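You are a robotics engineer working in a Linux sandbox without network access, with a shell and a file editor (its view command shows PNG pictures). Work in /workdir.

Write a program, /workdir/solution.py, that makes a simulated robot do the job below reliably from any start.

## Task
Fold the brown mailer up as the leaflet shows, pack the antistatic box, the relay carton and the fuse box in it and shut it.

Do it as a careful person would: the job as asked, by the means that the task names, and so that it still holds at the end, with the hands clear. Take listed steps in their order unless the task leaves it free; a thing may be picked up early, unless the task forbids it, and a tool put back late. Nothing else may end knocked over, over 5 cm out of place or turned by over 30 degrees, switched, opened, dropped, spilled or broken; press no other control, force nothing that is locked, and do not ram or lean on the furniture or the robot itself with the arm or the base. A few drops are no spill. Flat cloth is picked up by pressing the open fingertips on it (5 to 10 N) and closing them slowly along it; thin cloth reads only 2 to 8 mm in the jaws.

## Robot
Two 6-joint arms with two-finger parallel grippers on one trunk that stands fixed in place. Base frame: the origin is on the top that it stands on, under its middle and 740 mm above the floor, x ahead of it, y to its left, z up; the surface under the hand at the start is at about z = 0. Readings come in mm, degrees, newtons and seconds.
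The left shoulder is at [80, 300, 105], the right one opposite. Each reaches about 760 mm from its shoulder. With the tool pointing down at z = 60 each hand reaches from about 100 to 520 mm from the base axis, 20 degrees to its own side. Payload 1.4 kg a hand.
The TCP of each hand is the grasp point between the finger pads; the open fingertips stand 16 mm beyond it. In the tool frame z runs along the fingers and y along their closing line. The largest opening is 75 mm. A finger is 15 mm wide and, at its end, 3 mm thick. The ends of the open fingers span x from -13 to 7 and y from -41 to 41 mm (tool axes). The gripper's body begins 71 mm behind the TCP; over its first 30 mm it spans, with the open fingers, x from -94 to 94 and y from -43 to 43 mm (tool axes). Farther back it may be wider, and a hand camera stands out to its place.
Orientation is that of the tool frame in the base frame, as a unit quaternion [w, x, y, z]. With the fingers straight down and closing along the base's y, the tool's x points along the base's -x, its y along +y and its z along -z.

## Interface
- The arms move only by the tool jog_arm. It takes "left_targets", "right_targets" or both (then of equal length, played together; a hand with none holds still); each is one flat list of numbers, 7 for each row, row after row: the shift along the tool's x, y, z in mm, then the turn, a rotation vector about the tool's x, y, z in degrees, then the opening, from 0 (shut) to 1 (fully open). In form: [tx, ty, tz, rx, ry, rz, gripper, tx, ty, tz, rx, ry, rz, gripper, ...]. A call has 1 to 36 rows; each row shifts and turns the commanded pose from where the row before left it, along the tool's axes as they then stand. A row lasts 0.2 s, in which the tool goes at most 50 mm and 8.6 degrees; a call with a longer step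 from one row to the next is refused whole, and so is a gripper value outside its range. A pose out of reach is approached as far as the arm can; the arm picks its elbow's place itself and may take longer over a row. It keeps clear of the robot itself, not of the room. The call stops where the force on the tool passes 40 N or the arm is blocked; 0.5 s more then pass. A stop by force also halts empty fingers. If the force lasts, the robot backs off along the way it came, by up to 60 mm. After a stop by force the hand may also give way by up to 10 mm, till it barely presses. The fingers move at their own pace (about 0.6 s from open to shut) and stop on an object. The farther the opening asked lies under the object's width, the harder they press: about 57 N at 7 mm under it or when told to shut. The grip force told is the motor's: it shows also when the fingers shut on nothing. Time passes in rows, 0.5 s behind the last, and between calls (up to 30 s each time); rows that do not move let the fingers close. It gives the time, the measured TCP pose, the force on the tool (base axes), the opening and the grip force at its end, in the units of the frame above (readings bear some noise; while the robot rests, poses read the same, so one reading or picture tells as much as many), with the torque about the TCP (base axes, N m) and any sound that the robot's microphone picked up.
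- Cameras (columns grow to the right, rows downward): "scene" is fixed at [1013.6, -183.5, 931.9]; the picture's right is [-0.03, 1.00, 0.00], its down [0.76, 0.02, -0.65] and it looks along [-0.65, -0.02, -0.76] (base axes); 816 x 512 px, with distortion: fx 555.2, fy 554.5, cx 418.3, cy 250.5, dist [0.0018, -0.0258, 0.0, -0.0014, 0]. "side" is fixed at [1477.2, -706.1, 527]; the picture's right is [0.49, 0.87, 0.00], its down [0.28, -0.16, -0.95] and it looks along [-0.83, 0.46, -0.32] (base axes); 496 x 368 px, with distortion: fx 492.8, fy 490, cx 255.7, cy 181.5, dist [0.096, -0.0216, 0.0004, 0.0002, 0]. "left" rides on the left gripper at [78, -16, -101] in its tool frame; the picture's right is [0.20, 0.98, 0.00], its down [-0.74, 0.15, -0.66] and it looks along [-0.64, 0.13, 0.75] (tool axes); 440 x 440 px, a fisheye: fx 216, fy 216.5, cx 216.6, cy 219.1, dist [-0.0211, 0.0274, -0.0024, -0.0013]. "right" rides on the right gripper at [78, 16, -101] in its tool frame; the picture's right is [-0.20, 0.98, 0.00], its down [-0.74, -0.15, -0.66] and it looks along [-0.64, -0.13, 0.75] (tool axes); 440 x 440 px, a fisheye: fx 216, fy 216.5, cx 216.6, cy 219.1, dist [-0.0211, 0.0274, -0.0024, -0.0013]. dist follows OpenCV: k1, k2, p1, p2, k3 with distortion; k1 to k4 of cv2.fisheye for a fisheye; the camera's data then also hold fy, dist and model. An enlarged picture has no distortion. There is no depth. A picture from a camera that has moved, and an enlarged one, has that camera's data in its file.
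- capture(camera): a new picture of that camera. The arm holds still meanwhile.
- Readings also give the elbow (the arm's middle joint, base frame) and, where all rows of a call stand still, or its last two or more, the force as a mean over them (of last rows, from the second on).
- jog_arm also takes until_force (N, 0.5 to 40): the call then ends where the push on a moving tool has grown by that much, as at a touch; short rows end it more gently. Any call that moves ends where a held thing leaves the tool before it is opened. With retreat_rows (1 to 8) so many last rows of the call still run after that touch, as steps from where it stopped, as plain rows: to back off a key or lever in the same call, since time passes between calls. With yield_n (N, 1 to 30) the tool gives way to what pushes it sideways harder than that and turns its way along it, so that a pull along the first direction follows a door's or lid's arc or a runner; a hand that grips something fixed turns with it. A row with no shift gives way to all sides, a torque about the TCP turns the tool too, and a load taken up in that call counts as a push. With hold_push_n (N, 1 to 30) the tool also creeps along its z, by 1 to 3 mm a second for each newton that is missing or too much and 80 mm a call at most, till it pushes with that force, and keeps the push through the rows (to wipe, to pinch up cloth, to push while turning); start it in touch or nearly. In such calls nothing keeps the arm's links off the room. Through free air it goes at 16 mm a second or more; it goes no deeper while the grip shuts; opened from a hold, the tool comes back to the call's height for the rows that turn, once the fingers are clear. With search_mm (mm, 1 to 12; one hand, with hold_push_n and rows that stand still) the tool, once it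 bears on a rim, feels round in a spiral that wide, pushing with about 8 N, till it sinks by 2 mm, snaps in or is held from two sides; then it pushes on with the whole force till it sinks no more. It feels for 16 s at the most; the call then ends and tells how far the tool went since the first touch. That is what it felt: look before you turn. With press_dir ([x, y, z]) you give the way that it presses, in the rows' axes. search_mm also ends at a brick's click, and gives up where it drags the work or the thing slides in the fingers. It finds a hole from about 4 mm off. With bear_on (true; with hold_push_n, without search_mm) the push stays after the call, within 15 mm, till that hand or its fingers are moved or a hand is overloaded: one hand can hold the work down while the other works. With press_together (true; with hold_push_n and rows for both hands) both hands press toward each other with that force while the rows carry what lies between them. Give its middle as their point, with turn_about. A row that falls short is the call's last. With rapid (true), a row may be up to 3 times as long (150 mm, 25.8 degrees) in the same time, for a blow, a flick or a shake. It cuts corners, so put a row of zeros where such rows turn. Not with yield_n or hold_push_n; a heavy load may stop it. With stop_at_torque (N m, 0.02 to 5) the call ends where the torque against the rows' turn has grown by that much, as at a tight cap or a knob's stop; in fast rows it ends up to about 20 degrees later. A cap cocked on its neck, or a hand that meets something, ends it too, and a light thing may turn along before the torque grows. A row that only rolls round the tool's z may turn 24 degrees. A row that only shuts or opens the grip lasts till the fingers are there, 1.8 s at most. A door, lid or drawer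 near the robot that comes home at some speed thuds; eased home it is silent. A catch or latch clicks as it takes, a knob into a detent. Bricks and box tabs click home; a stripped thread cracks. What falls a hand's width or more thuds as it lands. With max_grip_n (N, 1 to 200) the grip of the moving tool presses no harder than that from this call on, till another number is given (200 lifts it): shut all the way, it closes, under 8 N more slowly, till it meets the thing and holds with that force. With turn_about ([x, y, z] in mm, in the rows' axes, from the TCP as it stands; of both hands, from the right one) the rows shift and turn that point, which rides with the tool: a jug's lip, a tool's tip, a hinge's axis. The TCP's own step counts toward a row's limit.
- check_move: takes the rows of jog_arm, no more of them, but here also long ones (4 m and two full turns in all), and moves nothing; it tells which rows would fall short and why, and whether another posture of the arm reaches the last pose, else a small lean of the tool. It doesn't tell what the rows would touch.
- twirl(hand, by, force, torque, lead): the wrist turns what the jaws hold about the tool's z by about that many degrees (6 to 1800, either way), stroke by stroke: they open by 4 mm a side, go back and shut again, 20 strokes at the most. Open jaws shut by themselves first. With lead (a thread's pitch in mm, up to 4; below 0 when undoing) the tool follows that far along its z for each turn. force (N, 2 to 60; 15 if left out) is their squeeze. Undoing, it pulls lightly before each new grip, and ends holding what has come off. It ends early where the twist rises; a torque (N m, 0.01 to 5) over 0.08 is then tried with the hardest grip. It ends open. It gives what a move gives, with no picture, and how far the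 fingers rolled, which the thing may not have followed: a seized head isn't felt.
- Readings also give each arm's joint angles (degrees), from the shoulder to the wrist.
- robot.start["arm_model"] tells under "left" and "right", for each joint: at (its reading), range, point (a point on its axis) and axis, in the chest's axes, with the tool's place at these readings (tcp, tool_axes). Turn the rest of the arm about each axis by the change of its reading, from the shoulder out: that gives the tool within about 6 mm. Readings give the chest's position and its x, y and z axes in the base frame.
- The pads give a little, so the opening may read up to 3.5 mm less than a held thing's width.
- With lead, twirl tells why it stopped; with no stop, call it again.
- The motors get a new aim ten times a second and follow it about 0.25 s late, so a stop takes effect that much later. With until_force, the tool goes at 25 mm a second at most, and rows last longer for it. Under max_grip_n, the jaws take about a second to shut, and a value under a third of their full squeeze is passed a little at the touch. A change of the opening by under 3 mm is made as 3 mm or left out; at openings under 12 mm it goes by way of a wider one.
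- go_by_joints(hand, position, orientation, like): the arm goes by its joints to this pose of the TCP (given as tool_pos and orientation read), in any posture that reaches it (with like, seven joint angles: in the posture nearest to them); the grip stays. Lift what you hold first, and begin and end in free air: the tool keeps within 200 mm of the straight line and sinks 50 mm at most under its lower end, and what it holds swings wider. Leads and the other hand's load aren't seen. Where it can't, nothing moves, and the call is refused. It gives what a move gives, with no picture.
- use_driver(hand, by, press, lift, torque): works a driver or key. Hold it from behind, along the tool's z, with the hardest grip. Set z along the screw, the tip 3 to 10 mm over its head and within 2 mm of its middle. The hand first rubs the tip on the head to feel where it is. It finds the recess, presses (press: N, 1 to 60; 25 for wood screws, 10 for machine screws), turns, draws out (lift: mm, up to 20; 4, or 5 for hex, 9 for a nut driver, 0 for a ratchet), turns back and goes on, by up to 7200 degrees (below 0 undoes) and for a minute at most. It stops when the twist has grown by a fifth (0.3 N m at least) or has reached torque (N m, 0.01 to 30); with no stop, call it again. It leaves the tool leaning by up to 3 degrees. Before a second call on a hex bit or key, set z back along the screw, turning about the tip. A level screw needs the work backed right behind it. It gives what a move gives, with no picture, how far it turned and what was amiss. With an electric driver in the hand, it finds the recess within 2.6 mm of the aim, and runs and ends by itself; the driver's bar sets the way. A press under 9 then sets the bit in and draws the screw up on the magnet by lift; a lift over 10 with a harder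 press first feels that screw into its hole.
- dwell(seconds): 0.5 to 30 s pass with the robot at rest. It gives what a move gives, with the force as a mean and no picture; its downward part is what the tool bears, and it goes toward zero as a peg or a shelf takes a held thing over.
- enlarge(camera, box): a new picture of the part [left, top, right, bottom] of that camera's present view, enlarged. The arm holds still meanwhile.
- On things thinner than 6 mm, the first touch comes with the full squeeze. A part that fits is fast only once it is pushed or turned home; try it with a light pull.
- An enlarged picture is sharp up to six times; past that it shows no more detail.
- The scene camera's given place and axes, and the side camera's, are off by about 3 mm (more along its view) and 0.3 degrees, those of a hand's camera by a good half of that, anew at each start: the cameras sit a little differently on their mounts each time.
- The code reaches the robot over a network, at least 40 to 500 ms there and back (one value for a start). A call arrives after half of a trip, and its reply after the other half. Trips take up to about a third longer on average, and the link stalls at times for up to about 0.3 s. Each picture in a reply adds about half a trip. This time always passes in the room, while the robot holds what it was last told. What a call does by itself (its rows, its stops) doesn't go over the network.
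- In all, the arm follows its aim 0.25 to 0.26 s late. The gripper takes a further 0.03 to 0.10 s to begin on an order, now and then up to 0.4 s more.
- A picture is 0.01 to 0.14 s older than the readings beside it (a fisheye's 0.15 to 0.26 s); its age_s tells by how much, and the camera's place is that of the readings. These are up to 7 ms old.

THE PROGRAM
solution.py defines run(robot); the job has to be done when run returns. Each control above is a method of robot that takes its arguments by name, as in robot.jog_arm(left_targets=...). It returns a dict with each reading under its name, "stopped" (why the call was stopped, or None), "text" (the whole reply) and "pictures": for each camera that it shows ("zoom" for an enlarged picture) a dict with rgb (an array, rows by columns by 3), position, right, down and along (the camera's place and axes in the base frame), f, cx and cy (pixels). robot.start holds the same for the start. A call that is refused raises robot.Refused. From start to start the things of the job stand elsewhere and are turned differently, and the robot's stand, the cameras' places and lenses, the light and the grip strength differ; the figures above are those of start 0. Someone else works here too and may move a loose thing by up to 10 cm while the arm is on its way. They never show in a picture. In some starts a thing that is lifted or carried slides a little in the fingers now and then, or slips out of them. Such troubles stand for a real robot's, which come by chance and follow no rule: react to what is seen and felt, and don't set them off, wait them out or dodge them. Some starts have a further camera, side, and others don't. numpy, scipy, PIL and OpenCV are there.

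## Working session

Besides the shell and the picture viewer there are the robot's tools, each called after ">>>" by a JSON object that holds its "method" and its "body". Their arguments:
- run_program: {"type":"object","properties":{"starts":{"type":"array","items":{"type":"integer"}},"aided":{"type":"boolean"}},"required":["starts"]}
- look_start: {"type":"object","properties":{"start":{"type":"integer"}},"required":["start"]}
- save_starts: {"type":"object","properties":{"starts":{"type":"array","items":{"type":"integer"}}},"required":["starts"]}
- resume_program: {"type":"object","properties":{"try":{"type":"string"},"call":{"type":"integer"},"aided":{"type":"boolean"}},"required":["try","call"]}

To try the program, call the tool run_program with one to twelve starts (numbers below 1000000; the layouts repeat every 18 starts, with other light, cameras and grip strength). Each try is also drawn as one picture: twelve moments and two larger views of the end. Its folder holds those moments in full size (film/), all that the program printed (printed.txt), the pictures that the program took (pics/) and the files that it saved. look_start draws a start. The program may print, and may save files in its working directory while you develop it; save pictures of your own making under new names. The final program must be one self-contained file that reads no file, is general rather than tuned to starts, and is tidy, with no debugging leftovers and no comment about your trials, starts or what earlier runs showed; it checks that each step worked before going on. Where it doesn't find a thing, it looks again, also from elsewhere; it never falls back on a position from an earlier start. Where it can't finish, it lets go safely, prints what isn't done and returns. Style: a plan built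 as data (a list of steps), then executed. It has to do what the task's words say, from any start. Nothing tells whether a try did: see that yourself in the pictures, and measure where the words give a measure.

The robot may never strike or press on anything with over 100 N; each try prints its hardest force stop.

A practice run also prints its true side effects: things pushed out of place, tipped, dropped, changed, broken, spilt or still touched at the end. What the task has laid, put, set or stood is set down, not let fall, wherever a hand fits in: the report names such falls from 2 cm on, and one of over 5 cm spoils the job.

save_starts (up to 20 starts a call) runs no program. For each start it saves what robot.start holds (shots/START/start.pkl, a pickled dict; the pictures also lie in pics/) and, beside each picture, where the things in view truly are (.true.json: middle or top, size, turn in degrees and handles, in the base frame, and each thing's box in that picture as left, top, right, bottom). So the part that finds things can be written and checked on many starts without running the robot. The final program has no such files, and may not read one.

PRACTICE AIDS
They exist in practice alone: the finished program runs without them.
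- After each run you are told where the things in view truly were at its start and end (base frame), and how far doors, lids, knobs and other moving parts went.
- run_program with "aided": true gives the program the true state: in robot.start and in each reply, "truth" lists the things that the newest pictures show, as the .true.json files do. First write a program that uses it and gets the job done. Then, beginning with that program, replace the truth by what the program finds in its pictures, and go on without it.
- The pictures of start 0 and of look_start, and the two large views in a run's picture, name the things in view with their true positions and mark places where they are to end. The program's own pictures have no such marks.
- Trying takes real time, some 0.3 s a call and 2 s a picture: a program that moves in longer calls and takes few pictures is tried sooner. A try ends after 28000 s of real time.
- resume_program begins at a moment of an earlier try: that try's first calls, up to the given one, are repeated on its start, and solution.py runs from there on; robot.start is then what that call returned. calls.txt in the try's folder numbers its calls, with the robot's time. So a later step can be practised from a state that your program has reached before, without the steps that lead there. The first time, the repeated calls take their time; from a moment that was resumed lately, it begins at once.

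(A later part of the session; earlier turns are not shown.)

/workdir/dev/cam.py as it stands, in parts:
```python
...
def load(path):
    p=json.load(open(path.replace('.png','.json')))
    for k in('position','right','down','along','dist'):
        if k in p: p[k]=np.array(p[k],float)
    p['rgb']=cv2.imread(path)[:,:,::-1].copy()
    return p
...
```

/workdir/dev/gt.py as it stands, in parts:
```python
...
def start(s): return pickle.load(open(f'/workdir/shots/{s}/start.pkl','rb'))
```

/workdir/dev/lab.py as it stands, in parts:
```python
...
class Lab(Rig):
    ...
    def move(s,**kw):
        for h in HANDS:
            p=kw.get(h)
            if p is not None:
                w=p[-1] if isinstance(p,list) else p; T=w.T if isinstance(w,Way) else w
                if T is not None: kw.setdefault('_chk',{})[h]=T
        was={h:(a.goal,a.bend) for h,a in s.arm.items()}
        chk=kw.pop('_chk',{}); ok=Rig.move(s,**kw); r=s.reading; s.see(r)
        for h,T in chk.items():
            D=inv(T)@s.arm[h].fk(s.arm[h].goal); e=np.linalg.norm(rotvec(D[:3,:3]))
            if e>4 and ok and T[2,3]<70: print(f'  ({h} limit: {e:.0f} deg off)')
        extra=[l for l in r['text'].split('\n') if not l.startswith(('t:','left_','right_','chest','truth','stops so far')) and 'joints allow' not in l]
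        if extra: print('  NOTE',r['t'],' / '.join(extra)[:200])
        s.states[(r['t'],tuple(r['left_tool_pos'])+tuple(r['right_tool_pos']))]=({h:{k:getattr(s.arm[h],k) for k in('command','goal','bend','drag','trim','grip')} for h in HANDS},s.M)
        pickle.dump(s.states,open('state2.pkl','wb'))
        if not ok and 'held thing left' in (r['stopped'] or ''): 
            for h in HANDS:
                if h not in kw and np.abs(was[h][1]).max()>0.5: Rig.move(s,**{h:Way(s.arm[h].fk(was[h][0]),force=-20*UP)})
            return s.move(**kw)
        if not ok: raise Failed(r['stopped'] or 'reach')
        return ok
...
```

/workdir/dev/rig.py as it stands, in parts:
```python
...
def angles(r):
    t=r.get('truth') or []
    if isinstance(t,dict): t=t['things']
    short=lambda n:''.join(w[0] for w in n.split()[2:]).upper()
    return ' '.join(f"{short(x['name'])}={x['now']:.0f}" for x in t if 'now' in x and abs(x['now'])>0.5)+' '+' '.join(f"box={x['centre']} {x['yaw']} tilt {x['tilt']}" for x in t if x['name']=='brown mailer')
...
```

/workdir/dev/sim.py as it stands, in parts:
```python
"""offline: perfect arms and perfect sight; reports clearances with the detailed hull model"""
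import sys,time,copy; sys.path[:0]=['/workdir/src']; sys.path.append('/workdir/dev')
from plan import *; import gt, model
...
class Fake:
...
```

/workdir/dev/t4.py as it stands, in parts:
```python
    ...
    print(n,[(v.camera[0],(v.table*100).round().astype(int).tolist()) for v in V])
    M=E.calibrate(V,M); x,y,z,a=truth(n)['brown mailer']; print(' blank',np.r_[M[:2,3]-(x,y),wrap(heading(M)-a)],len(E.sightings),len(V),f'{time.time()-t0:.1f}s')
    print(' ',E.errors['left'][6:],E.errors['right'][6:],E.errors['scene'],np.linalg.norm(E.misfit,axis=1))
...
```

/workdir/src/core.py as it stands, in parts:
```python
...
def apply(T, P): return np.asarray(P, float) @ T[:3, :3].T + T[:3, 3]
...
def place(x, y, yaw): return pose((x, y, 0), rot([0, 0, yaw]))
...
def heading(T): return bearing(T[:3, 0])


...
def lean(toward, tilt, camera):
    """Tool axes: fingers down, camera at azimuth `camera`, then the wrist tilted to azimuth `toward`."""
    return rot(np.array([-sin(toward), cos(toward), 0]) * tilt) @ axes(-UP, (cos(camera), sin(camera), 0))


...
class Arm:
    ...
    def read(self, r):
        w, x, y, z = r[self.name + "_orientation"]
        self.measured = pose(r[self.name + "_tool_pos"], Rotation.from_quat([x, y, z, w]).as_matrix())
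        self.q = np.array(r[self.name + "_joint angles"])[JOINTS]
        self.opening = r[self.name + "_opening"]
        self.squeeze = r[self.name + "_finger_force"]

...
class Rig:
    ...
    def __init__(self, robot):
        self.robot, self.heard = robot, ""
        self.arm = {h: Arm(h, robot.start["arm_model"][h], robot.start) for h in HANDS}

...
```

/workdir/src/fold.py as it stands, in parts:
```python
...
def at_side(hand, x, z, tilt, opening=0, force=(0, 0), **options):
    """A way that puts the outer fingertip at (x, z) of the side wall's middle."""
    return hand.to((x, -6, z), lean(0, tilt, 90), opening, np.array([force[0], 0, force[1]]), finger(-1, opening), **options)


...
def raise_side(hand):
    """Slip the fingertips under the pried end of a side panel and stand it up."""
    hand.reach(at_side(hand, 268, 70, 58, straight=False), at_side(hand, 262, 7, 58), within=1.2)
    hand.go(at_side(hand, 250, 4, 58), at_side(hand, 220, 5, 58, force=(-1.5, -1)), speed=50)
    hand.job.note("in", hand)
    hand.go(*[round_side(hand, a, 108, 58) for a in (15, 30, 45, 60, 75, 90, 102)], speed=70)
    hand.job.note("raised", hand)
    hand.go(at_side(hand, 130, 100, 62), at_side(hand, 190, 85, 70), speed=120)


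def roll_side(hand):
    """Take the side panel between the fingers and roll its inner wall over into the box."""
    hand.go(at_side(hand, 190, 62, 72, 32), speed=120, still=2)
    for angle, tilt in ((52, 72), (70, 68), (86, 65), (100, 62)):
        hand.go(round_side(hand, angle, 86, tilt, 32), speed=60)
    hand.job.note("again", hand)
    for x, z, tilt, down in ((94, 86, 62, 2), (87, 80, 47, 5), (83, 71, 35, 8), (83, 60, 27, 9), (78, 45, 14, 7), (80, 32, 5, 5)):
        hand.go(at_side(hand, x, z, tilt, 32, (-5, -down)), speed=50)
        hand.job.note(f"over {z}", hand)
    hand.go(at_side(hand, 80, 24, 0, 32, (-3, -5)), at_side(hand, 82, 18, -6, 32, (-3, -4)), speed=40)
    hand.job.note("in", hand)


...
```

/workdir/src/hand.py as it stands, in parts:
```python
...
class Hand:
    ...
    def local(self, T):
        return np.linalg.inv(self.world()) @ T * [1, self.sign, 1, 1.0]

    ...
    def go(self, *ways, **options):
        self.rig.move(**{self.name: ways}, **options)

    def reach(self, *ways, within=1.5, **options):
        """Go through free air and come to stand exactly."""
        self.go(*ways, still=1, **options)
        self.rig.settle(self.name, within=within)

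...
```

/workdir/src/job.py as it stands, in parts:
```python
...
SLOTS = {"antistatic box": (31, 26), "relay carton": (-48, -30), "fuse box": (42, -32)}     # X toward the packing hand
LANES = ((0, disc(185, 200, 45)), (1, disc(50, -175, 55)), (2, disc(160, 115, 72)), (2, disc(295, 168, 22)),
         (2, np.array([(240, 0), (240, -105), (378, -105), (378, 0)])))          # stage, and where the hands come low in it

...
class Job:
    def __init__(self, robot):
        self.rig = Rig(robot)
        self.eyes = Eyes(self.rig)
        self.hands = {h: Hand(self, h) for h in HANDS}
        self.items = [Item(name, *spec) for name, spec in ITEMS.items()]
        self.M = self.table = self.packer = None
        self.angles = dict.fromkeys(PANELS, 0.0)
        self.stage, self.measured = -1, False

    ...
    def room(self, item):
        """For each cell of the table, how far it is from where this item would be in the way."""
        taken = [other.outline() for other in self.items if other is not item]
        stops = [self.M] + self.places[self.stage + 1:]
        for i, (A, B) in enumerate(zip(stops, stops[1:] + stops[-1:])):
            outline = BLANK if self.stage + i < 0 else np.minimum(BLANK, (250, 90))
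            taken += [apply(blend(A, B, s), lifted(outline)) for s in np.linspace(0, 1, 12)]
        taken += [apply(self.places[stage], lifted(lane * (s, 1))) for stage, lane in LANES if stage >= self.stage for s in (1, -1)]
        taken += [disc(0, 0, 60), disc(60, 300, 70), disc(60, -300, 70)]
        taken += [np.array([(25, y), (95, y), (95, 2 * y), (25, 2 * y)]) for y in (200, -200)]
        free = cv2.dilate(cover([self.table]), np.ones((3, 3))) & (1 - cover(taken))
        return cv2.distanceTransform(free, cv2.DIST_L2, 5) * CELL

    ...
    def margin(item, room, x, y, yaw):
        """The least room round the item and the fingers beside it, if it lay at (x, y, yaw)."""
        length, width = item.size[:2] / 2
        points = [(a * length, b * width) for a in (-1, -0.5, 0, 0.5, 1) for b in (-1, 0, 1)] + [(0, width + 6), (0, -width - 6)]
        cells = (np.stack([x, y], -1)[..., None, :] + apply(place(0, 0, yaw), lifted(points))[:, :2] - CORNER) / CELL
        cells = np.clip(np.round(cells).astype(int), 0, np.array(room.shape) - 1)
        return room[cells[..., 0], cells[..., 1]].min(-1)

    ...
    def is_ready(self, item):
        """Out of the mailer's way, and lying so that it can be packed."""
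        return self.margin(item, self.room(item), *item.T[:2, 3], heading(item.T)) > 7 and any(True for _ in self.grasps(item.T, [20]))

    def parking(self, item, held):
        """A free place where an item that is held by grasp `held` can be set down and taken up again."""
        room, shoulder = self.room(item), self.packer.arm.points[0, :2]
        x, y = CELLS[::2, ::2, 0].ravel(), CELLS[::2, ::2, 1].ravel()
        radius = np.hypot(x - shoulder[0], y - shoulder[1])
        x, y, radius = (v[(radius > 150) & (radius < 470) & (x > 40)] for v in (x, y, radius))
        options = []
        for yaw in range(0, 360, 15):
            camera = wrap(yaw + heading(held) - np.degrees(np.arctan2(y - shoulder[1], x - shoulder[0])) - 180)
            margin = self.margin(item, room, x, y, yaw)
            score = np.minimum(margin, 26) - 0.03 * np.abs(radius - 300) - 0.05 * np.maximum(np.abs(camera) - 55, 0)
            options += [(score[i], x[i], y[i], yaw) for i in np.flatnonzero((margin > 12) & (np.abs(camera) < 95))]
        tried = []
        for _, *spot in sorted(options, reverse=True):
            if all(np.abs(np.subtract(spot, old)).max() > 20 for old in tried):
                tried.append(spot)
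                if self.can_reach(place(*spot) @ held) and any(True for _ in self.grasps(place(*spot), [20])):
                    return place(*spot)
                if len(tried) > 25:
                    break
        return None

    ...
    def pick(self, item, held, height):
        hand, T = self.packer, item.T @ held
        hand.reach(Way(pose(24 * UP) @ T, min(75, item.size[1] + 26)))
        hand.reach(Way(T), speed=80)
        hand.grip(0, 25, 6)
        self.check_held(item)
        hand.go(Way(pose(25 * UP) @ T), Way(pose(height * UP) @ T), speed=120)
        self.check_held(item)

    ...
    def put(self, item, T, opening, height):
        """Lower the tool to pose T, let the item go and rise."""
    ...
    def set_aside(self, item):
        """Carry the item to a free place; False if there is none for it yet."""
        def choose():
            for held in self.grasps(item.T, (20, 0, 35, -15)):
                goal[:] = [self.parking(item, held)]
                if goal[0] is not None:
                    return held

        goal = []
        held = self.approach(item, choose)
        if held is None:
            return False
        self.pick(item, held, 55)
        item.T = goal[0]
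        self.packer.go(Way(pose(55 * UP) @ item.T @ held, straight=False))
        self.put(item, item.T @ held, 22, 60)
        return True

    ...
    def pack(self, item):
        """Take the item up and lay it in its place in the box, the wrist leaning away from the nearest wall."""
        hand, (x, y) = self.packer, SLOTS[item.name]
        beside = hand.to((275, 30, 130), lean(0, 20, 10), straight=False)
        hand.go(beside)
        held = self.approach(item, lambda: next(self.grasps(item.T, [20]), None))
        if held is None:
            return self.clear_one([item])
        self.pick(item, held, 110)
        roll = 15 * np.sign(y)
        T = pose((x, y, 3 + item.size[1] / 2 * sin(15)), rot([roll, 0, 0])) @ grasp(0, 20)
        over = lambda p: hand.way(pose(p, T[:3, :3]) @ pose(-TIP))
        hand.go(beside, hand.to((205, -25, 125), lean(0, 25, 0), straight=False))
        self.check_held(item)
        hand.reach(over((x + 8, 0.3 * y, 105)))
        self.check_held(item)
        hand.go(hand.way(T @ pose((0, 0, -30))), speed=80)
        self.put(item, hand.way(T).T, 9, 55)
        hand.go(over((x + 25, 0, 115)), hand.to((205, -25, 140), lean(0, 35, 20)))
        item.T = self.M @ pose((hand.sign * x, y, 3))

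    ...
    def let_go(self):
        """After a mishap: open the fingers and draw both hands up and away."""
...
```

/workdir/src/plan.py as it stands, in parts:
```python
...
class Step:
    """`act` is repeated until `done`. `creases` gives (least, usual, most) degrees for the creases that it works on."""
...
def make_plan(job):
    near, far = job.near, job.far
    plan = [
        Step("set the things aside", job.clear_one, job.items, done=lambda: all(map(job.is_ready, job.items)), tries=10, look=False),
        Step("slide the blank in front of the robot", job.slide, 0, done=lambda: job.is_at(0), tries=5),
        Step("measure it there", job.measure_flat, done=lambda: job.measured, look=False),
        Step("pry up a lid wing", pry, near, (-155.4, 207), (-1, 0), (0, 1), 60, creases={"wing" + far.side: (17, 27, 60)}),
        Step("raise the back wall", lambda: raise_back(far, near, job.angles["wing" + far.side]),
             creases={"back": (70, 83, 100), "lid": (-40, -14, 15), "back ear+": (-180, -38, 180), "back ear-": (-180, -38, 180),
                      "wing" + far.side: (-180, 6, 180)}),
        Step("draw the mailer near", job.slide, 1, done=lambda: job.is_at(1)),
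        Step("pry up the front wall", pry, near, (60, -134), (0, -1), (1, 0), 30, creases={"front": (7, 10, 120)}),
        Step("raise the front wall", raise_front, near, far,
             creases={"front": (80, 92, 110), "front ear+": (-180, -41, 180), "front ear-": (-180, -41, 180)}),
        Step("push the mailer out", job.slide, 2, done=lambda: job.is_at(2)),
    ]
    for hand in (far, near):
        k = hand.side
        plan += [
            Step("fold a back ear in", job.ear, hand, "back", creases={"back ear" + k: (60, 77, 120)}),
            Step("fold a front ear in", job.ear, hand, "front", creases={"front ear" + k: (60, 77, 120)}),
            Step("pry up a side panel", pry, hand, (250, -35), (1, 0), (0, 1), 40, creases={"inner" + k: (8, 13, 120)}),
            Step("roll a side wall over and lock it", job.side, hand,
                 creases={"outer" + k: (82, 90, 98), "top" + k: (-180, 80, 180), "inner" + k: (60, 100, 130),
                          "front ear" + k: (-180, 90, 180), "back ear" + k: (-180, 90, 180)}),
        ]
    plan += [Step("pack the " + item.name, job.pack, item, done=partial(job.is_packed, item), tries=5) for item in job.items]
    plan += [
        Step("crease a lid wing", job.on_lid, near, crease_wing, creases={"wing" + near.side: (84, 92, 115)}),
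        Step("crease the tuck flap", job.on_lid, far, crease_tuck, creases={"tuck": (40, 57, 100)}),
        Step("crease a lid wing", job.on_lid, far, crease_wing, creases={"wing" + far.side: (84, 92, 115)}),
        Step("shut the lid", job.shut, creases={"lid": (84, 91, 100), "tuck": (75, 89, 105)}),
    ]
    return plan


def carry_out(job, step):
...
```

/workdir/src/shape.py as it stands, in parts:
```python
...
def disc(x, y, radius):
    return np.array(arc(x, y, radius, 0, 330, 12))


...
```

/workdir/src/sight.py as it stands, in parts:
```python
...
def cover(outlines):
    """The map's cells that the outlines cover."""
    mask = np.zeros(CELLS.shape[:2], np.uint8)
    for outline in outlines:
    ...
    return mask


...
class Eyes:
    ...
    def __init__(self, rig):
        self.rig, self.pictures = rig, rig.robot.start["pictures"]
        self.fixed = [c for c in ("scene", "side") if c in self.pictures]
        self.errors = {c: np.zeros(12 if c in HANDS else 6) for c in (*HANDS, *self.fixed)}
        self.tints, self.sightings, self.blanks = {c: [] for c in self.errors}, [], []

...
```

View /workdir/out/m1.png

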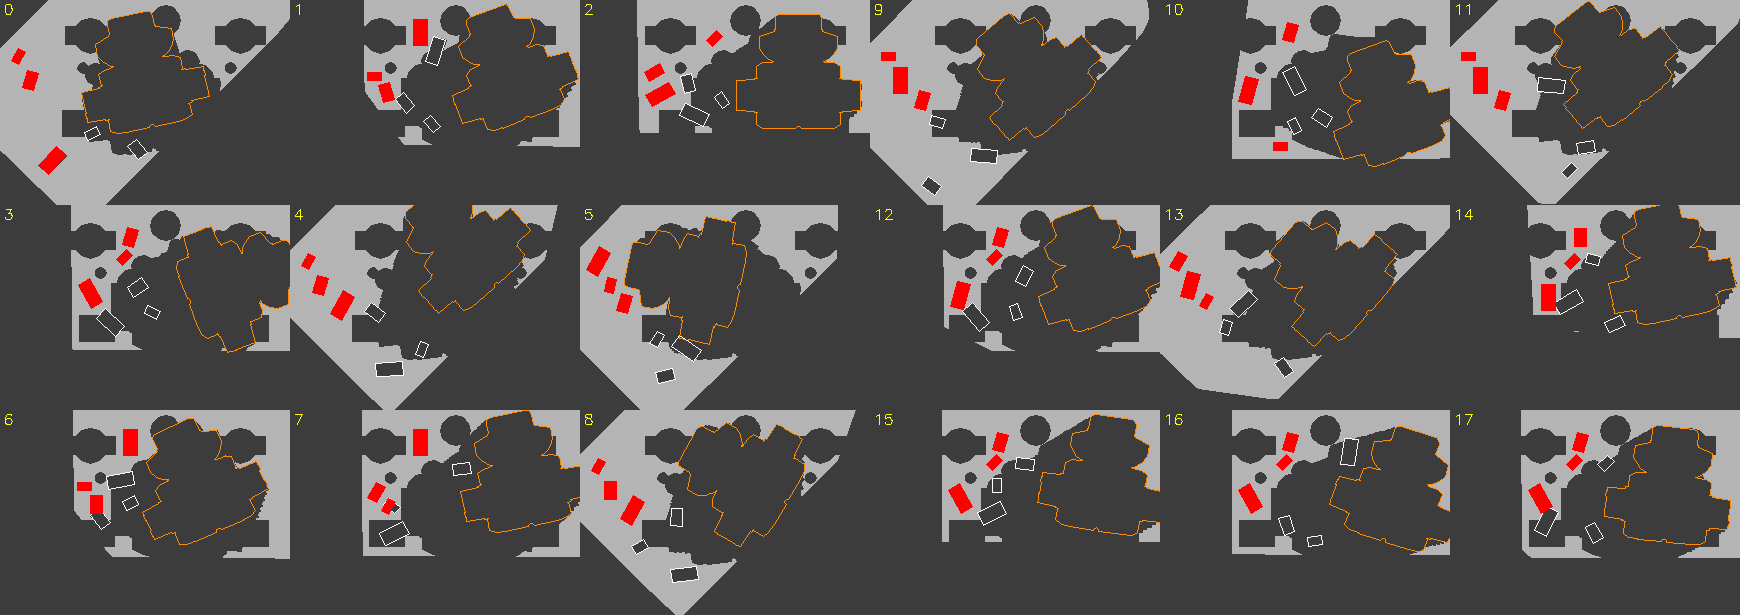

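```bash
cd /workdir; python3 - <<'E'
def sub(f,a,b,n=1):
    s=open(f).read(); assert a in s,(f,a); open(f,'w').write(s.replace(a,b,n))
sub('src/job.py',"beside = hand.to((275, 30, 130), lean(0, 20, 10), straight=False)","beside = Way(at((238, 290 * hand.sign, 115), lean(180, 8, 180)), straight=False)")
sub('src/job.py',"score = np.minimum(margin, 26) - 0.03 * np.abs(radius - 300)","score = np.minimum(margin, 22) - 0.03 * np.abs(radius - 300) - 0.1 * np.maximum(200 - radius, 0)")
E
cd dev; python3 t6.py 0 > /tmp/a0 2>&1 & python3 t6.py 1 > /tmp/a1 2>&1; wait; cat /tmp/a0 /tmp/a1 | cut -c1-150
```

```text
  [49 ] r  off 4deg 5mm q=[-16.  54.  26.  78.  99.  27.]
0 ok right set_:r set_:f slid:0 11s
  [55 ] r FREE own(21, cam/foot)@3/5
  [56 ] r  own(24, cam/foot)@1/1
  [57 ] r  own(24, cam/foot)@1/2
  [58 ] r  own(24, cam/foot)@1/1
  [59 ] r  own(24, cam/foot)@1/6
  [70 ] r FREE card(0, finger/wing-)@11/20 own(20, cam/foot)@13/20
  [85 ] r FREE card(7, wrist/tuck)@7/9
1 ok left set_:a set_:r set_:f slid:0 11s
  [85 ] r FREE card(3, wrist/tuck)@17/22 own(22, cam/upper)@7/22
2 ok left set_:a set_:r set_:f slid:0 12s
  [70 ] r FREE card(0, finger/wing-)@11/20 own(20, cam/foot)@13/20
  [85 ] r FREE own(22, cam/upper)@5/20
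  [90 ] r FREE own(24, cam/upper)@15/34
3 ok left set_:a set_:r set_:f slid:0 12s
4 ok right set_:a- set_:r set_:a- set_:f set_:a- draw:a set_:a slid:0 11s
5 ok right set_:a set_:r- set_:f set_:r- draw:r set_:r slid:-1 slid:0 12s
  [70 ] r FREE card(4, finger/wing-)@11/20 own(21, cam/foot)@13/20
  [85 ] r FREE own(21, cam/upper)@5/20
  [87 ] r  card(-3, wrist/wing-)@2/2
  [88 ] r  card(-3, wrist/wing-)@1/1
6 ok left set_:a set_:r set_:f slid:0 12s
  [55 ] r FREE own(23, cam/upper)@9/22
  [56 ] r  own(21, finger/upper)@1/1
  [57 ] r  own(21, finger/foot)@2/2
  [60 ] r FREE own(24, cam/upper)@15/36
7 ok left set_:a set_:r set_:f slid:0 12s
8 ok right set_:a- set_:r set_:a- set_:f set_:a- draw:a set_:a slid:0 12s
9 ok right set_:a set_:r- set_:f set_:r- draw:r set_:r slid:0 11s
  [70 ] r FREE card(0, finger/wing-)@11/20 own(20, cam/foot)@13/20
10 ok left set_:a set_:r set_:f slid:0 11s
11 ok right set_:a set_:r set_:f slid:0 12s
  [70 ] r FREE card(0, finger/wing-)@11/20 own(20, cam/foot)@13/20
  [85 ] r FREE card(7, wrist/tuck)@7/9
12 ok left set_:a set_:r set_:f slid:0 11s
13 ok right set_:a set_:r set_:f slid:0 11s
  [70 ] r FREE card(6, finger/wing-)@11/22 own(21, cam/foot)@15/22
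  [71 ] r  own(23, finger/upper)@1/1
  [72 ] r  own(24, finger/foot)@2/2
  [75 ] r FREE own(24, cam/upper)@13/36
  [85 ] r FREE card(7, finger/wing-)@13/20 own(22, cam/upper)@5/20
14 ok left set_:a set_:r set_:f slid:0 12s
  [55 ] r FREE own(23, cam/foot)@3/5
  [70 ] r FREE card(0, finger/wing-)@11/20 own(20, cam/foot)@13/20
  [85 ] r FREE card(7, wrist/tuck)@7/9
15 ok left set_:a set_:r set_:f slid:0 11s
  [55 ] r FREE own(23, cam/foot)@3/5
  [70 ] r FREE card(0, finger/wing-)@11/20 own(20, cam/foot)@13/20
  [85 ] r FREE card(7, wrist/tuck)@7/9
16 ok left set_:a set_:r set_:f slid:0 12s
  [70 ] r FREE card(0, finger/wing-)@11/20 own(20, cam/foot)@13/20
  [85 ] r FREE own(22, cam/upper)@5/20
  [90 ] r FREE own(24, cam/upper)@15/34
17 ok left set_:a set_:r set_:f slid:0 12s
```

```bash
cd /workdir; python3 - <<'E'
def sub(f,a,b,n=1):
    s=open(f).read(); assert a in s,(f,a); open(f,'w').write(s.replace(a,b,n))
sub('src/job.py',"""(2, disc(295, 168, 22)),
         (2, np.array([(240, 0), (240, -105), (378, -105), (378, 0)])))          # stage, and where the hands come low in it""","""(2, disc(295, 168, 22)),
         (2, disc(258, -12, 28)))            # stage, and where the hands come low in it""")
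sub('src/job.py',"(radius > 150) & (radius < 470) & (x > 40)]","(radius > 175) & (radius < 470) & (x > 130)]")
sub('src/job.py'," - 0.1 * np.maximum(200 - radius, 0)","")
sub('src/job.py',"beside = Way(at((238, 290 * hand.sign, 115), lean(180, 8, 180)), straight=False)","beside = Way(at((270, 290 * hand.sign, 115), lean(180, 8, 180)), straight=False)")
sub('src/fold.py','''    hand.reach(at_side(hand, 268, 70, 58, straight=False), at_side(hand, 262, 7, 58), within=1.2)
    hand.go(at_side(hand, 250, 4, 58), at_side(hand, 220, 5, 58, force=(-1.5, -1)), speed=50)
''','''    hand.reach(at_side(hand, 266, 70, 44, straight=False), at_side(hand, 260, 7, 44), within=1.2)
    hand.go(at_side(hand, 250, 4, 44), at_side(hand, 241, 4, 45, force=(-1, -1)), at_side(hand, 231, 16, 55, force=(-1, 0)),
            at_side(hand, 217, 22, 58, force=(-1, 0)), speed=40)
''')
sub('src/fold.py',"for a in (15, 30, 45, 60, 75, 90, 102)","for a in (18, 30, 45, 60, 75, 90, 102)")
E
cd dev; python3 t6.py 0 > /tmp/a0 2>&1 & python3 t6.py 1 > /tmp/a1 2>&1; wait; cat /tmp/a0 /tmp/a1 | cut -c1-150;  python3 -c "
import cv2,numpy as np; cv2.imwrite('/workdir/out/m1.png',np.hstack([cv2.imread(f'/workdir/out/p{k}.png') for k in (0,1)]))"
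```

```text
  [49 ] r  off 4deg 5mm q=[-16.  54.  26.  78.  99.  27.]
0 ok right set_:r set_:f slid:0 12s
1 FAIL set the things aside left set_:a set_:r- set_:f- set_:a set_:r- set_:f- set_:a set_:r- set_:f- set_:a set_:r- set_:f- set_:a set_:r- set_:f- se
2 ok left set_:a set_:r set_:f slid:0 12s
3 ok left set_:a set_:r set_:f slid:0 12s
4 ok right set_:a- set_:r set_:a- set_:f set_:a- draw:a set_:a slid:0 12s
5 ok right set_:a set_:r- set_:f set_:r- draw:r set_:r slid:-1 slid:0 12s
6 FAIL set the things aside left set_:a set_:r- set_:f set_:r- set_:f set_:r- set_:f set_:r- set_:f set_:r- set_:f set_:r- set_:f set_:r- set_:f set_:
7 ok left set_:a set_:r set_:f slid:0 11s
8 ok right set_:a- set_:r set_:a- draw:a set_:a slid:0 12s
9 ok right set_:a set_:r- draw:r slid:0 12s
10 ok left set_:a set_:r set_:f slid:0 11s
11 ok right set_:a set_:r set_:f slid:0 12s
12 FAIL set the things aside left set_:a set_:r set_:f- set_:r set_:f- set_:r set_:f- set_:r set_:f- set_:r set_:f- set_:r set_:f- set_:r set_:f- set_
13 ok right set_:a set_:r slid:0 12s
14 FAIL set the things aside left set_:a set_:r- set_:f- set_:a set_:r- set_:f- set_:a set_:r- set_:f- set_:a set_:r- set_:f- set_:a set_:r- set_:f- s
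15 FAIL set the things aside left set_:a set_:r set_:f- set_:r set_:f- set_:r set_:f- set_:r set_:f- set_:r set_:f- set_:r set_:f- set_:r set_:f- set_
16 ok left set_:a set_:r set_:f slid:0 11s
17 ok left set_:a set_:r set_:f slid:0 11s
```

View /workdir/out/m1.png

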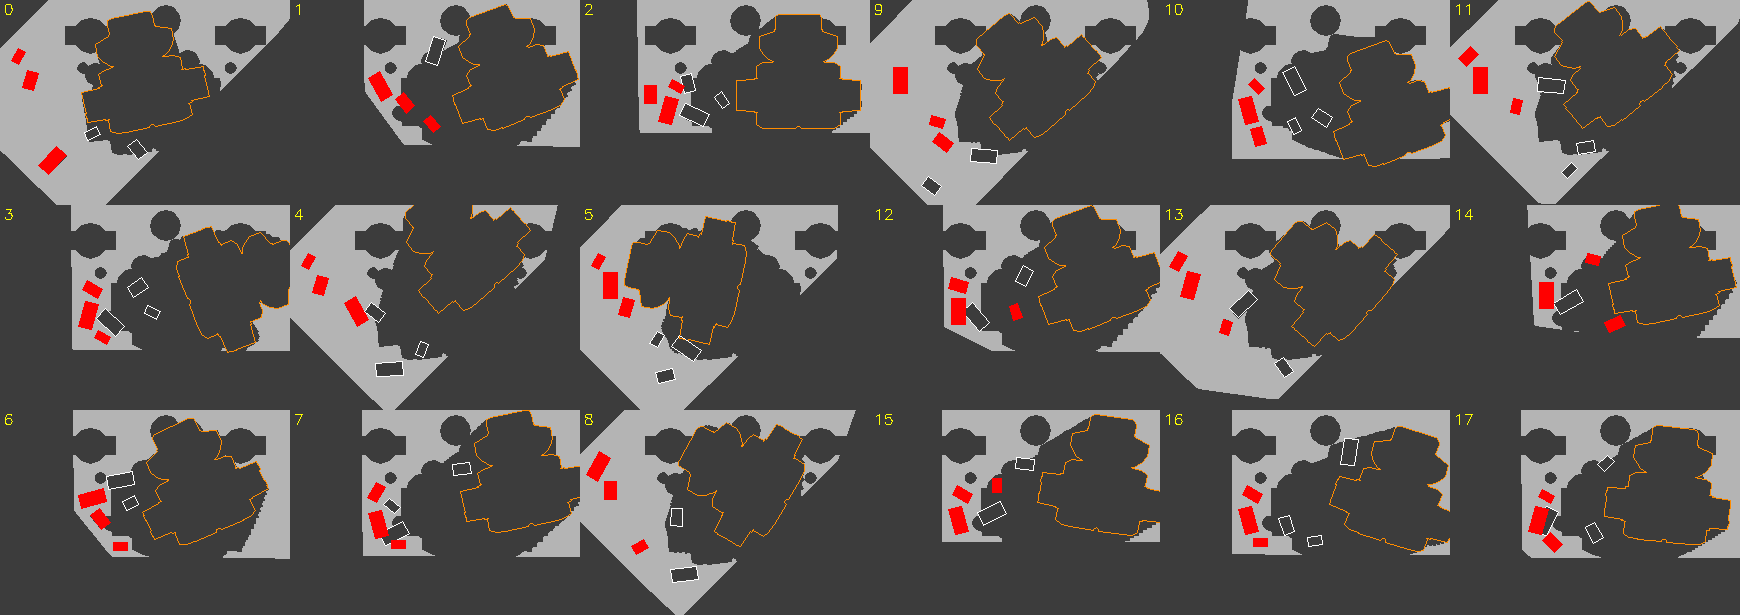

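```bash
cd /workdir; python3 - <<'E'
def sub(f,a,b,n=1):
    s=open(f).read(); assert a in s,(f,a); open(f,'w').write(s.replace(a,b,n))
sub('src/job.py',"cv2.dilate(cover([self.table]), np.ones((3, 3)))","cv2.dilate(cover([self.table]), np.ones((7, 7)))")
sub('src/job.py',"[(0, width + 6), (0, -width - 6)]","[(0, width + 10), (0, -width - 10)]")
sub('src/job.py',"heading(item.T)) > 7 and","heading(item.T)) > 5 and")
sub('src/job.py','''        x, y, radius = (v[(radius > 175) & (radius < 470) & (x > 130)] for v in (x, y, radius))
        options = []
''','''        within = (radius > 175) & (radius < 470) & (x > 130)
        x, y, radius = x[within], y[within], radius[within]
        ample, options = np.clip(room[::2, ::2].ravel()[within].max() / 5, 12, 25), []
        aside = 0.05 * (np.abs(y) - 0.6 * x) - 0.1 * np.maximum(radius - 340, 0)
''')
sub('src/job.py',"score = np.minimum(margin, 22) - 0.03 * np.abs(radius - 300) - 0.05 * np.maximum(np.abs(camera) - 55, 0)","score = np.minimum(margin, ample) + aside - 0.02 * np.maximum(np.abs(camera) - 55, 0)")
sub('src/job.py',"(margin > 12) &","(margin > 9) &")
sub('src/job.py',"min(75, item.size[1] + 26)","min(75, item.size[1] + 22)")
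sub('src/job.py',"self.put(item, item.T @ held, 22, 60)","self.put(item, item.T @ held, 16, 60)")
E
cd dev; python3 t6.py 0 > /tmp/a0 2>&1 & python3 t6.py 1 > /tmp/a1 2>&1; wait; cat /tmp/a0 /tmp/a1 | cut -c1-110;  python3 -c "
import cv2,numpy as np; cv2.imwrite('/workdir/out/m1.png',np.hstack([cv2.imread(f'/workdir/out/p{k}.png') for k in (0,1)]))"
```

```text
  [49 ] r  off 4deg 5mm q=[-16.  54.  26.  78.  99.  27.]
0 ok right set_:r set_:f slid:0 11s
  [74 ] r  off 7deg 1mm q=[ 19.  31.  62.  86. 109. 108.]
1 ok left set_:a set_:r set_:f slid:0 12s
  [55 ] r FREE own(18, cam/foot)@3/4
  [85 ] r FREE own(22, cam/foot)@5/7
2 ok left set_:a set_:r set_:f slid:0 10s
3 ok left set_:a set_:r set_:f slid:0 11s
4 ok right set_:a- set_:r set_:a- set_:f set_:a- draw:a set_:a slid:0 12s
5 ok right set_:a set_:r- set_:f set_:r- draw:r set_:r slid:-1 slid:0 12s
6 ok left set_:a set_:r set_:f slid:0 11s
7 ok left set_:a set_:r set_:f slid:0 11s
8 ok right set_:a- set_:r set_:a- draw:a set_:a slid:0 11s
9 ok right set_:a set_:r- draw:r slid:0 12s
10 ok left set_:a set_:r set_:f slid:0 12s
11 ok right set_:a set_:r set_:f slid:0 12s
  [56 ] r  own(22, cam/foot)@1/1
  [57 ] r  own(21, cam/foot)@2/2
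  [58 ] r  own(21, cam/foot)@1/1
  [59 ] r  own(21, cam/foot)@1/6
12 ok left set_:a set_:r set_:f slid:0 11s
13 ok right set_:a set_:r slid:0 11s
14 FAIL set the things aside left set_:a set_:r- set_:f set_:r- set_:f set_:r- set_:f set_:r- set_:f set_:r- s
15 ok left set_:a set_:r set_:f slid:0 11s
16 ok left set_:a set_:r set_:f slid:0 11s
17 ok left set_:a set_:r set_:f slid:0 10s
```

View /workdir/out/m1.png

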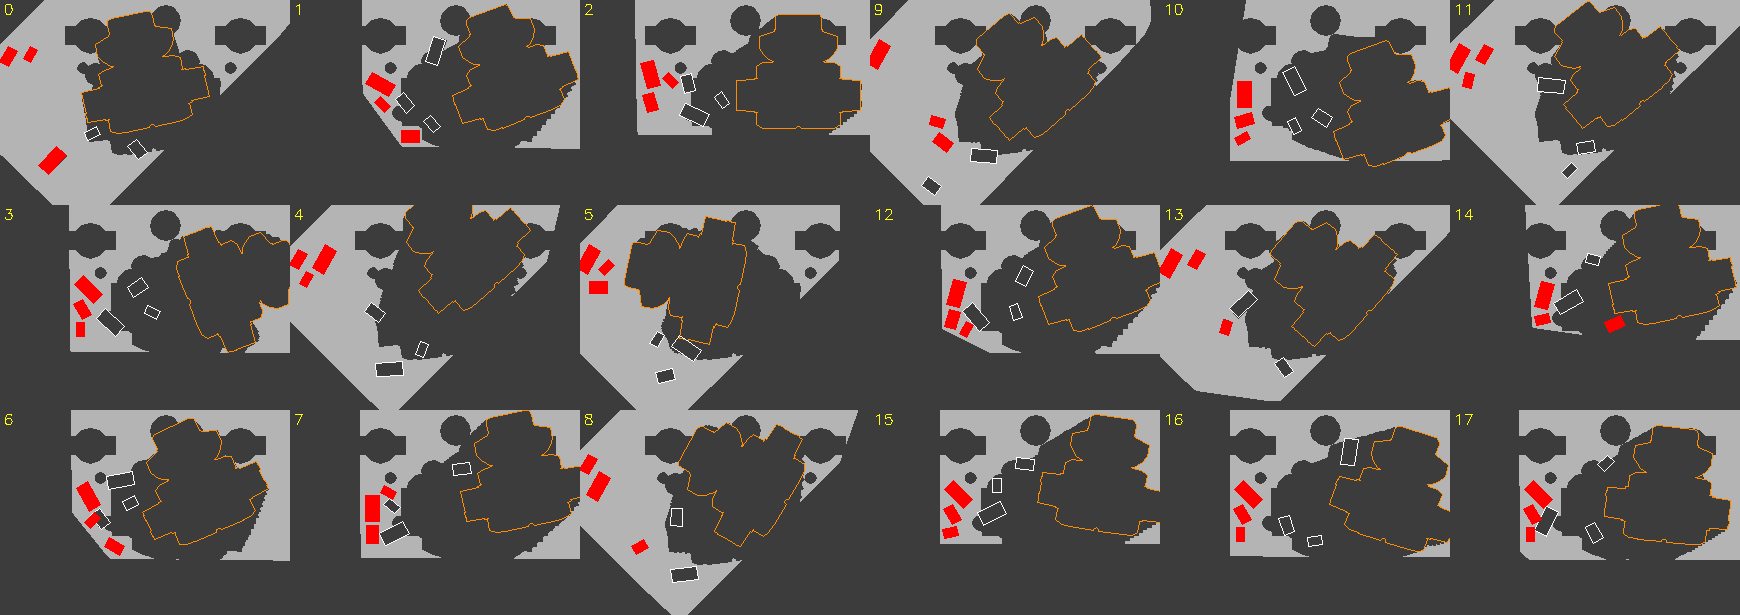

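```bash
cd /workdir; cat >> src/plan.py <<'E'


def run(robot):
    job = Job(robot)
    plan = [Step("find the mailer and the things", job.survey, done=lambda: job.near is not None, look=False)]
    try:
        carry_out(job, plan[0])
        plan = make_plan(job)
        while plan:
            carry_out(job, plan[0])
            del plan[0]
    except Failed:
        job.let_go()
        print("Not done: " + "; ".join(step.name for step in plan))
E
sed -i 's/self.M = self.table = self.packer = None/self.M = self.table = self.packer = self.near = self.far = None/' src/job.py
cat > dev/tap.py <<'E'
"""harness: logs, truth comparison, dataset, resume"""
import sys,pickle,glob,os,traceback,time; sys.path[:0]=['/workdir/src']
from plan import *
np.set_printoptions(suppress=True,precision=1,linewidth=200)
NAMES={'back wall':'back','front wall':'front','lid':'lid','tuck flap':'tuck'}
for w,k in(('right','+'),('left','-')):
    for a,b in(('back ear','back ear'),('front ear','front ear'),('inner wall','inner'),('outer wall','outer'),('wall top','top'),('lid wing','wing')): NAMES[f'{w} {a}']=b+k
short=lambda n:''.join(w[0] for w in n.rstrip('+-').split()).upper().replace('T','T' if n=='tuck' else 't')+(n[-1] if n[-1] in'+-' else '')
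f0=lambda v:','.join(f'{x:.0f}' for x in v)
class Tap:
    def __init__(s,robot): s.robot,s.start,s.Refused,s.calls,s.A,s.P,s.t,s.fresh=robot,robot.start,robot.Refused,0,{},{},0,set(); s.see(robot.start)
    def __getstate__(s): return {k:v for k,v in s.__dict__.items() if k not in('robot','Refused')}
    def __setstate__(s,d): s.__dict__.update(d)
    def see(s,r):
        t=r.get('truth') or []; s.t=r.get('t',s.t)
        for x in t['things'] if isinstance(t,dict) else t:
            n=NAMES.get(x['name'][13:])
            if n and 'now' in x: s.A[n]=x['now']; s.fresh.add(n)
            elif 'centre' in x and 'yaw' in x: s.P[x['name']]=(*x['centre'],x['yaw'],x.get('tilt',0)); s.fresh.add(x['name'])
    def __getattr__(s,name):
        if name.startswith('_') or name=='robot': raise AttributeError(name)
        def call(**kw):
            s.calls+=1
            try: r=getattr(s.robot,name)(**kw)
            except s.Refused as e: print('  REFUSED',name,str(e)[:150]); raise
            s.see(r)
            if name=='jog_arm':
                extra=[l for l in r['text'].split('\n') if not l.startswith(('t:','left_','right_','chest','truth','stops so far')) and 'joints allow' not in l]
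                if extra: print(f'  NOTE c{s.calls}',' / '.join(extra)[:170])
            return r
        return call
def pack_view(v):
    L=dict(v.lens); L['rgb']=cv2.imencode('.png',L['rgb'])[1]; return dict(camera=v.camera,lens=L,T=v.T,table=v.table,posture=getattr(v,'posture',None))
class Lab(Job):
    aid=True; D=np.eye(4); step=''; n=0; detail=''
    def truth(s):
        b=s.rig.robot.P.get('brown mailer'); return None if b is None else s.D@place(b[0],b[1],b[3])
    def off(s,T,U): D=inv(T)@U; return f'({D[0,3]:.1f},{D[1,3]:.1f},{heading(D):.1f})'
    def save(s,kind,views,**kw):
        tap=s.rig.robot; s.n+=1
        pickle.dump(dict(kind=kind,step=s.step,views=[pack_view(v) for v in views],M=s.M,angles=dict(s.angles),true=s.truth(),A=dict(tap.A),P=dict(tap.P),fresh=set(tap.fresh),D=s.D,table=s.table,
            q={h:(a.q,a.offset,a.opening) for h,a in s.rig.arm.items()},model=tap.start['arm_model'],**kw),open(f'look{s.n:02d}.pkl','wb'))
    def calibrate(s,stations):
        V=Job.calibrate(s,stations); E=s.eyes; s.D=np.eye(4); T=s.truth()
        print(' calib',len(E.sightings),'sightings',''.join(v.camera[:2]+' ' for v,*_ in E.sightings),'rms',np.sqrt((E.misfit**2).mean()).round(2),'L',E.errors['left'][6:],'R',E.errors['right'][6:],'M-true',T is not None and s.off(T,s.M))
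        s.save('calib',V)
        if T is not None: s.D=s.M@inv(T)
        return V
    def spot(s,item,views,z=0,near=None):
        r=Job.spot(s,item,views,z,near); b=s.rig.robot.P.get(item.name)
        if near is not None: s.save('spot',views,item=item.name,T=item.T,found=r)
        if r and b: U=s.D@place(b[0],b[1],b[3]); U=U@place(0,0,180*(abs(heading(inv(U)@item.T))>90)); print('  spot',item.name[:5],views[0].camera,len(views),f0(b),s.off(U,item.T))
        else: print('  spot',item.name[:5],r,item.T is not None and f0([*item.T[:2,3],heading(item.T)]))
        return r
    def measure(s,views,expected):
        tap=s.rig.robot; s.save('look',views,expected=expected); T=s.truth(); was=s.M
        if s.aid: s.M=T; s.angles.update(tap.A)
        else: Job.measure(s,views,expected)
        show=[c for c in PANELS if c in expected or abs(tap.A.get(c,0)-s.angles[c])>5]
        print(f' look{s.n} t={tap.t:.0f} M=({f0([*s.M[:2,3],heading(s.M)])}) moved{s.off(was,s.M)}',*([] if s.aid or T is None else ['err'+s.off(T,s.M)]),*[f'{short(c)}={s.angles[c]:.0f}'+(f'[{tap.A[c]:.0f}]' if c in tap.A and not s.aid else '') for c in show],
              *([f'tilt {tap.P["brown mailer"][4]}'] if T is not None and tap.P['brown mailer'][4] else []))
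        tap.fresh.clear()
    def note(s,tag,*hands):
        tap=s.rig.robot; o=f'   . {tag} c{tap.calls}'
        for h in hands:
            a=h.arm; p=h.tip(); o+=f' {h.name[0]}({f0(p)}) e({f0(p-apply(h.local(a.fk(a.goal)),TIP))}) o{a.opening:.1f} g{a.squeeze:.0f}'
        T=s.truth(); o+=' '+' '.join(f'{short(c)}={v:.0f}' for c,v in tap.A.items() if abs(v-s.angles[c])>3)
        print(o,s.off(s.M,T) if T is not None else '')
def go(robot,aid=True,last=99,resume=None,first=0,after=None):
    sys.stdout=open('out.txt','w',buffering=1)
    try:
        if resume:
            j=pickle.load(open(resume,'rb')); tap=j.rig.robot; tap.robot,tap.Refused=robot,robot.Refused; first=j.next
            for it in j.items: it.__class__=Item
        else:
            j=Lab(Tap(robot)); tap=j.rig.robot; j.step='survey'; j.aid=aid
            carry_out(j,Step('survey',j.survey,done=lambda:j.near is not None,look=False))
        j.aid=aid
        for i,st in list(enumerate(make_plan(j)))[first:last+1]:
            j.next=i; j.step=st.name; pickle.dump(j,open(f'step{i:02d}.pkl','wb')); print(f'#{i} {st.name} c{tap.calls} t={tap.t:.0f}')
            carry_out(j,st)
        j.next=last+1; pickle.dump(j,open(f'step{last+1:02d}.pkl','wb')); print(f'END c{tap.calls} t={tap.t:.0f}')
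        if after: after(j)
    except Failed as e: print('FAILED',e)
    except Exception: print(traceback.format_exc()[-900:])
E
cat > solution.py <<'E'
import sys; sys.path.insert(0,'/workdir/dev')
from tap import go
def run(robot): go(robot,last=5)
E
cat > dev/o.sh <<'E'
# usage: o.sh [run] [start] [v]
cd /workdir; R=${1:-$(ls runs | tail -1 | cut -d_ -f1)}; for d in runs/${R}_start${2:-*}; do echo "== $d"; if [ -n "$3" ]; then cut -c1-200 $d/out.txt; else grep -v '^   \.' $d/out.txt | cut -c1-200; fi; done
E
cat > /tmp/a.py <<'E'
import sys,os; sys.path.insert(0,'/workdir/dev'); os.makedirs('/tmp/w',exist_ok=True); os.chdir('/tmp/w')
import tap, sim, gt, job, numpy as np
class F(sim.Fake):
    def capture(s,camera): return dict(pictures={camera:s.start['pictures'][camera]},truth=[dict(name='brown mailer',centre=[388,65,2],yaw=82),dict(name='brown mailer right lid wing',now=27)])
    def enlarge(s,camera,box): return dict(pictures={'zoom':s.start['pictures'][camera]})
    def jog_arm(s,**kw): return sim.Fake.jog_arm(s,**kw)
f=F(2); old=tap.Lab.__init__
def init(s,r): f.job=s; old(s,r)
tap.Lab.__init__=init
tap.go(f,last=3)
E
python3 /tmp/a.py; cut -c1-200 /tmp/w/out.txt | head -30; ls -la /tmp/w | head
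```

```text
  NOTE c2 
  NOTE c6 
  NOTE c10 
 calib 8 sightings le sc le sc le sc sc si  rms 0.53 L [-0.5 -0.3  0.7 -1.1 -1.   3.3] R [ 0. -0.  0. -0. -0. -0.] M-true (150.2,99.2,8.1)
  spot antis True 384,-203,65
  spot relay True 254,-228,13
  spot fuse  True 321,-92,37
#0 set the things aside c15 t=0
  NOTE c16 
  spot antis False 384,-203,65
  NOTE c18 
  NOTE c19 
  NOTE c20 
  spot antis True 380,-203,65
  NOTE c24 
  NOTE c25 
  NOTE c26 
set the things aside: the antistatic box is not in the fingers
  NOTE c27 
  NOTE c28 
  NOTE c29 
  NOTE c30 
  NOTE c31 
  NOTE c32 
  NOTE c33 
  NOTE c34 
  NOTE c35 
  spot antis False 380,-203,65
  NOTE c37 
  NOTE c38 
total 57392
drwxr-xr-x 2 agent agent     4096 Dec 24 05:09 .
drwxrwxrwt 5 root  root      4096 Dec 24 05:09 ..
-rw-r--r-- 1 agent agent  4413073 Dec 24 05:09 look01.pkl
-rw-r--r-- 1 agent agent   265088 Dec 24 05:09 look02.pkl
-rw-r--r-- 1 agent agent   265088 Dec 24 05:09 look03.pkl
-rw-r--r-- 1 agent agent   265088 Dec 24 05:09 look04.pkl
-rw-r--r-- 1 agent agent   265088 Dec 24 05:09 look05.pkl
-rw-r--r-- 1 agent agent   265088 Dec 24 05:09 look06.pkl
-rw-r--r-- 1 agent agent   265088 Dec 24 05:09 look07.pkl
```

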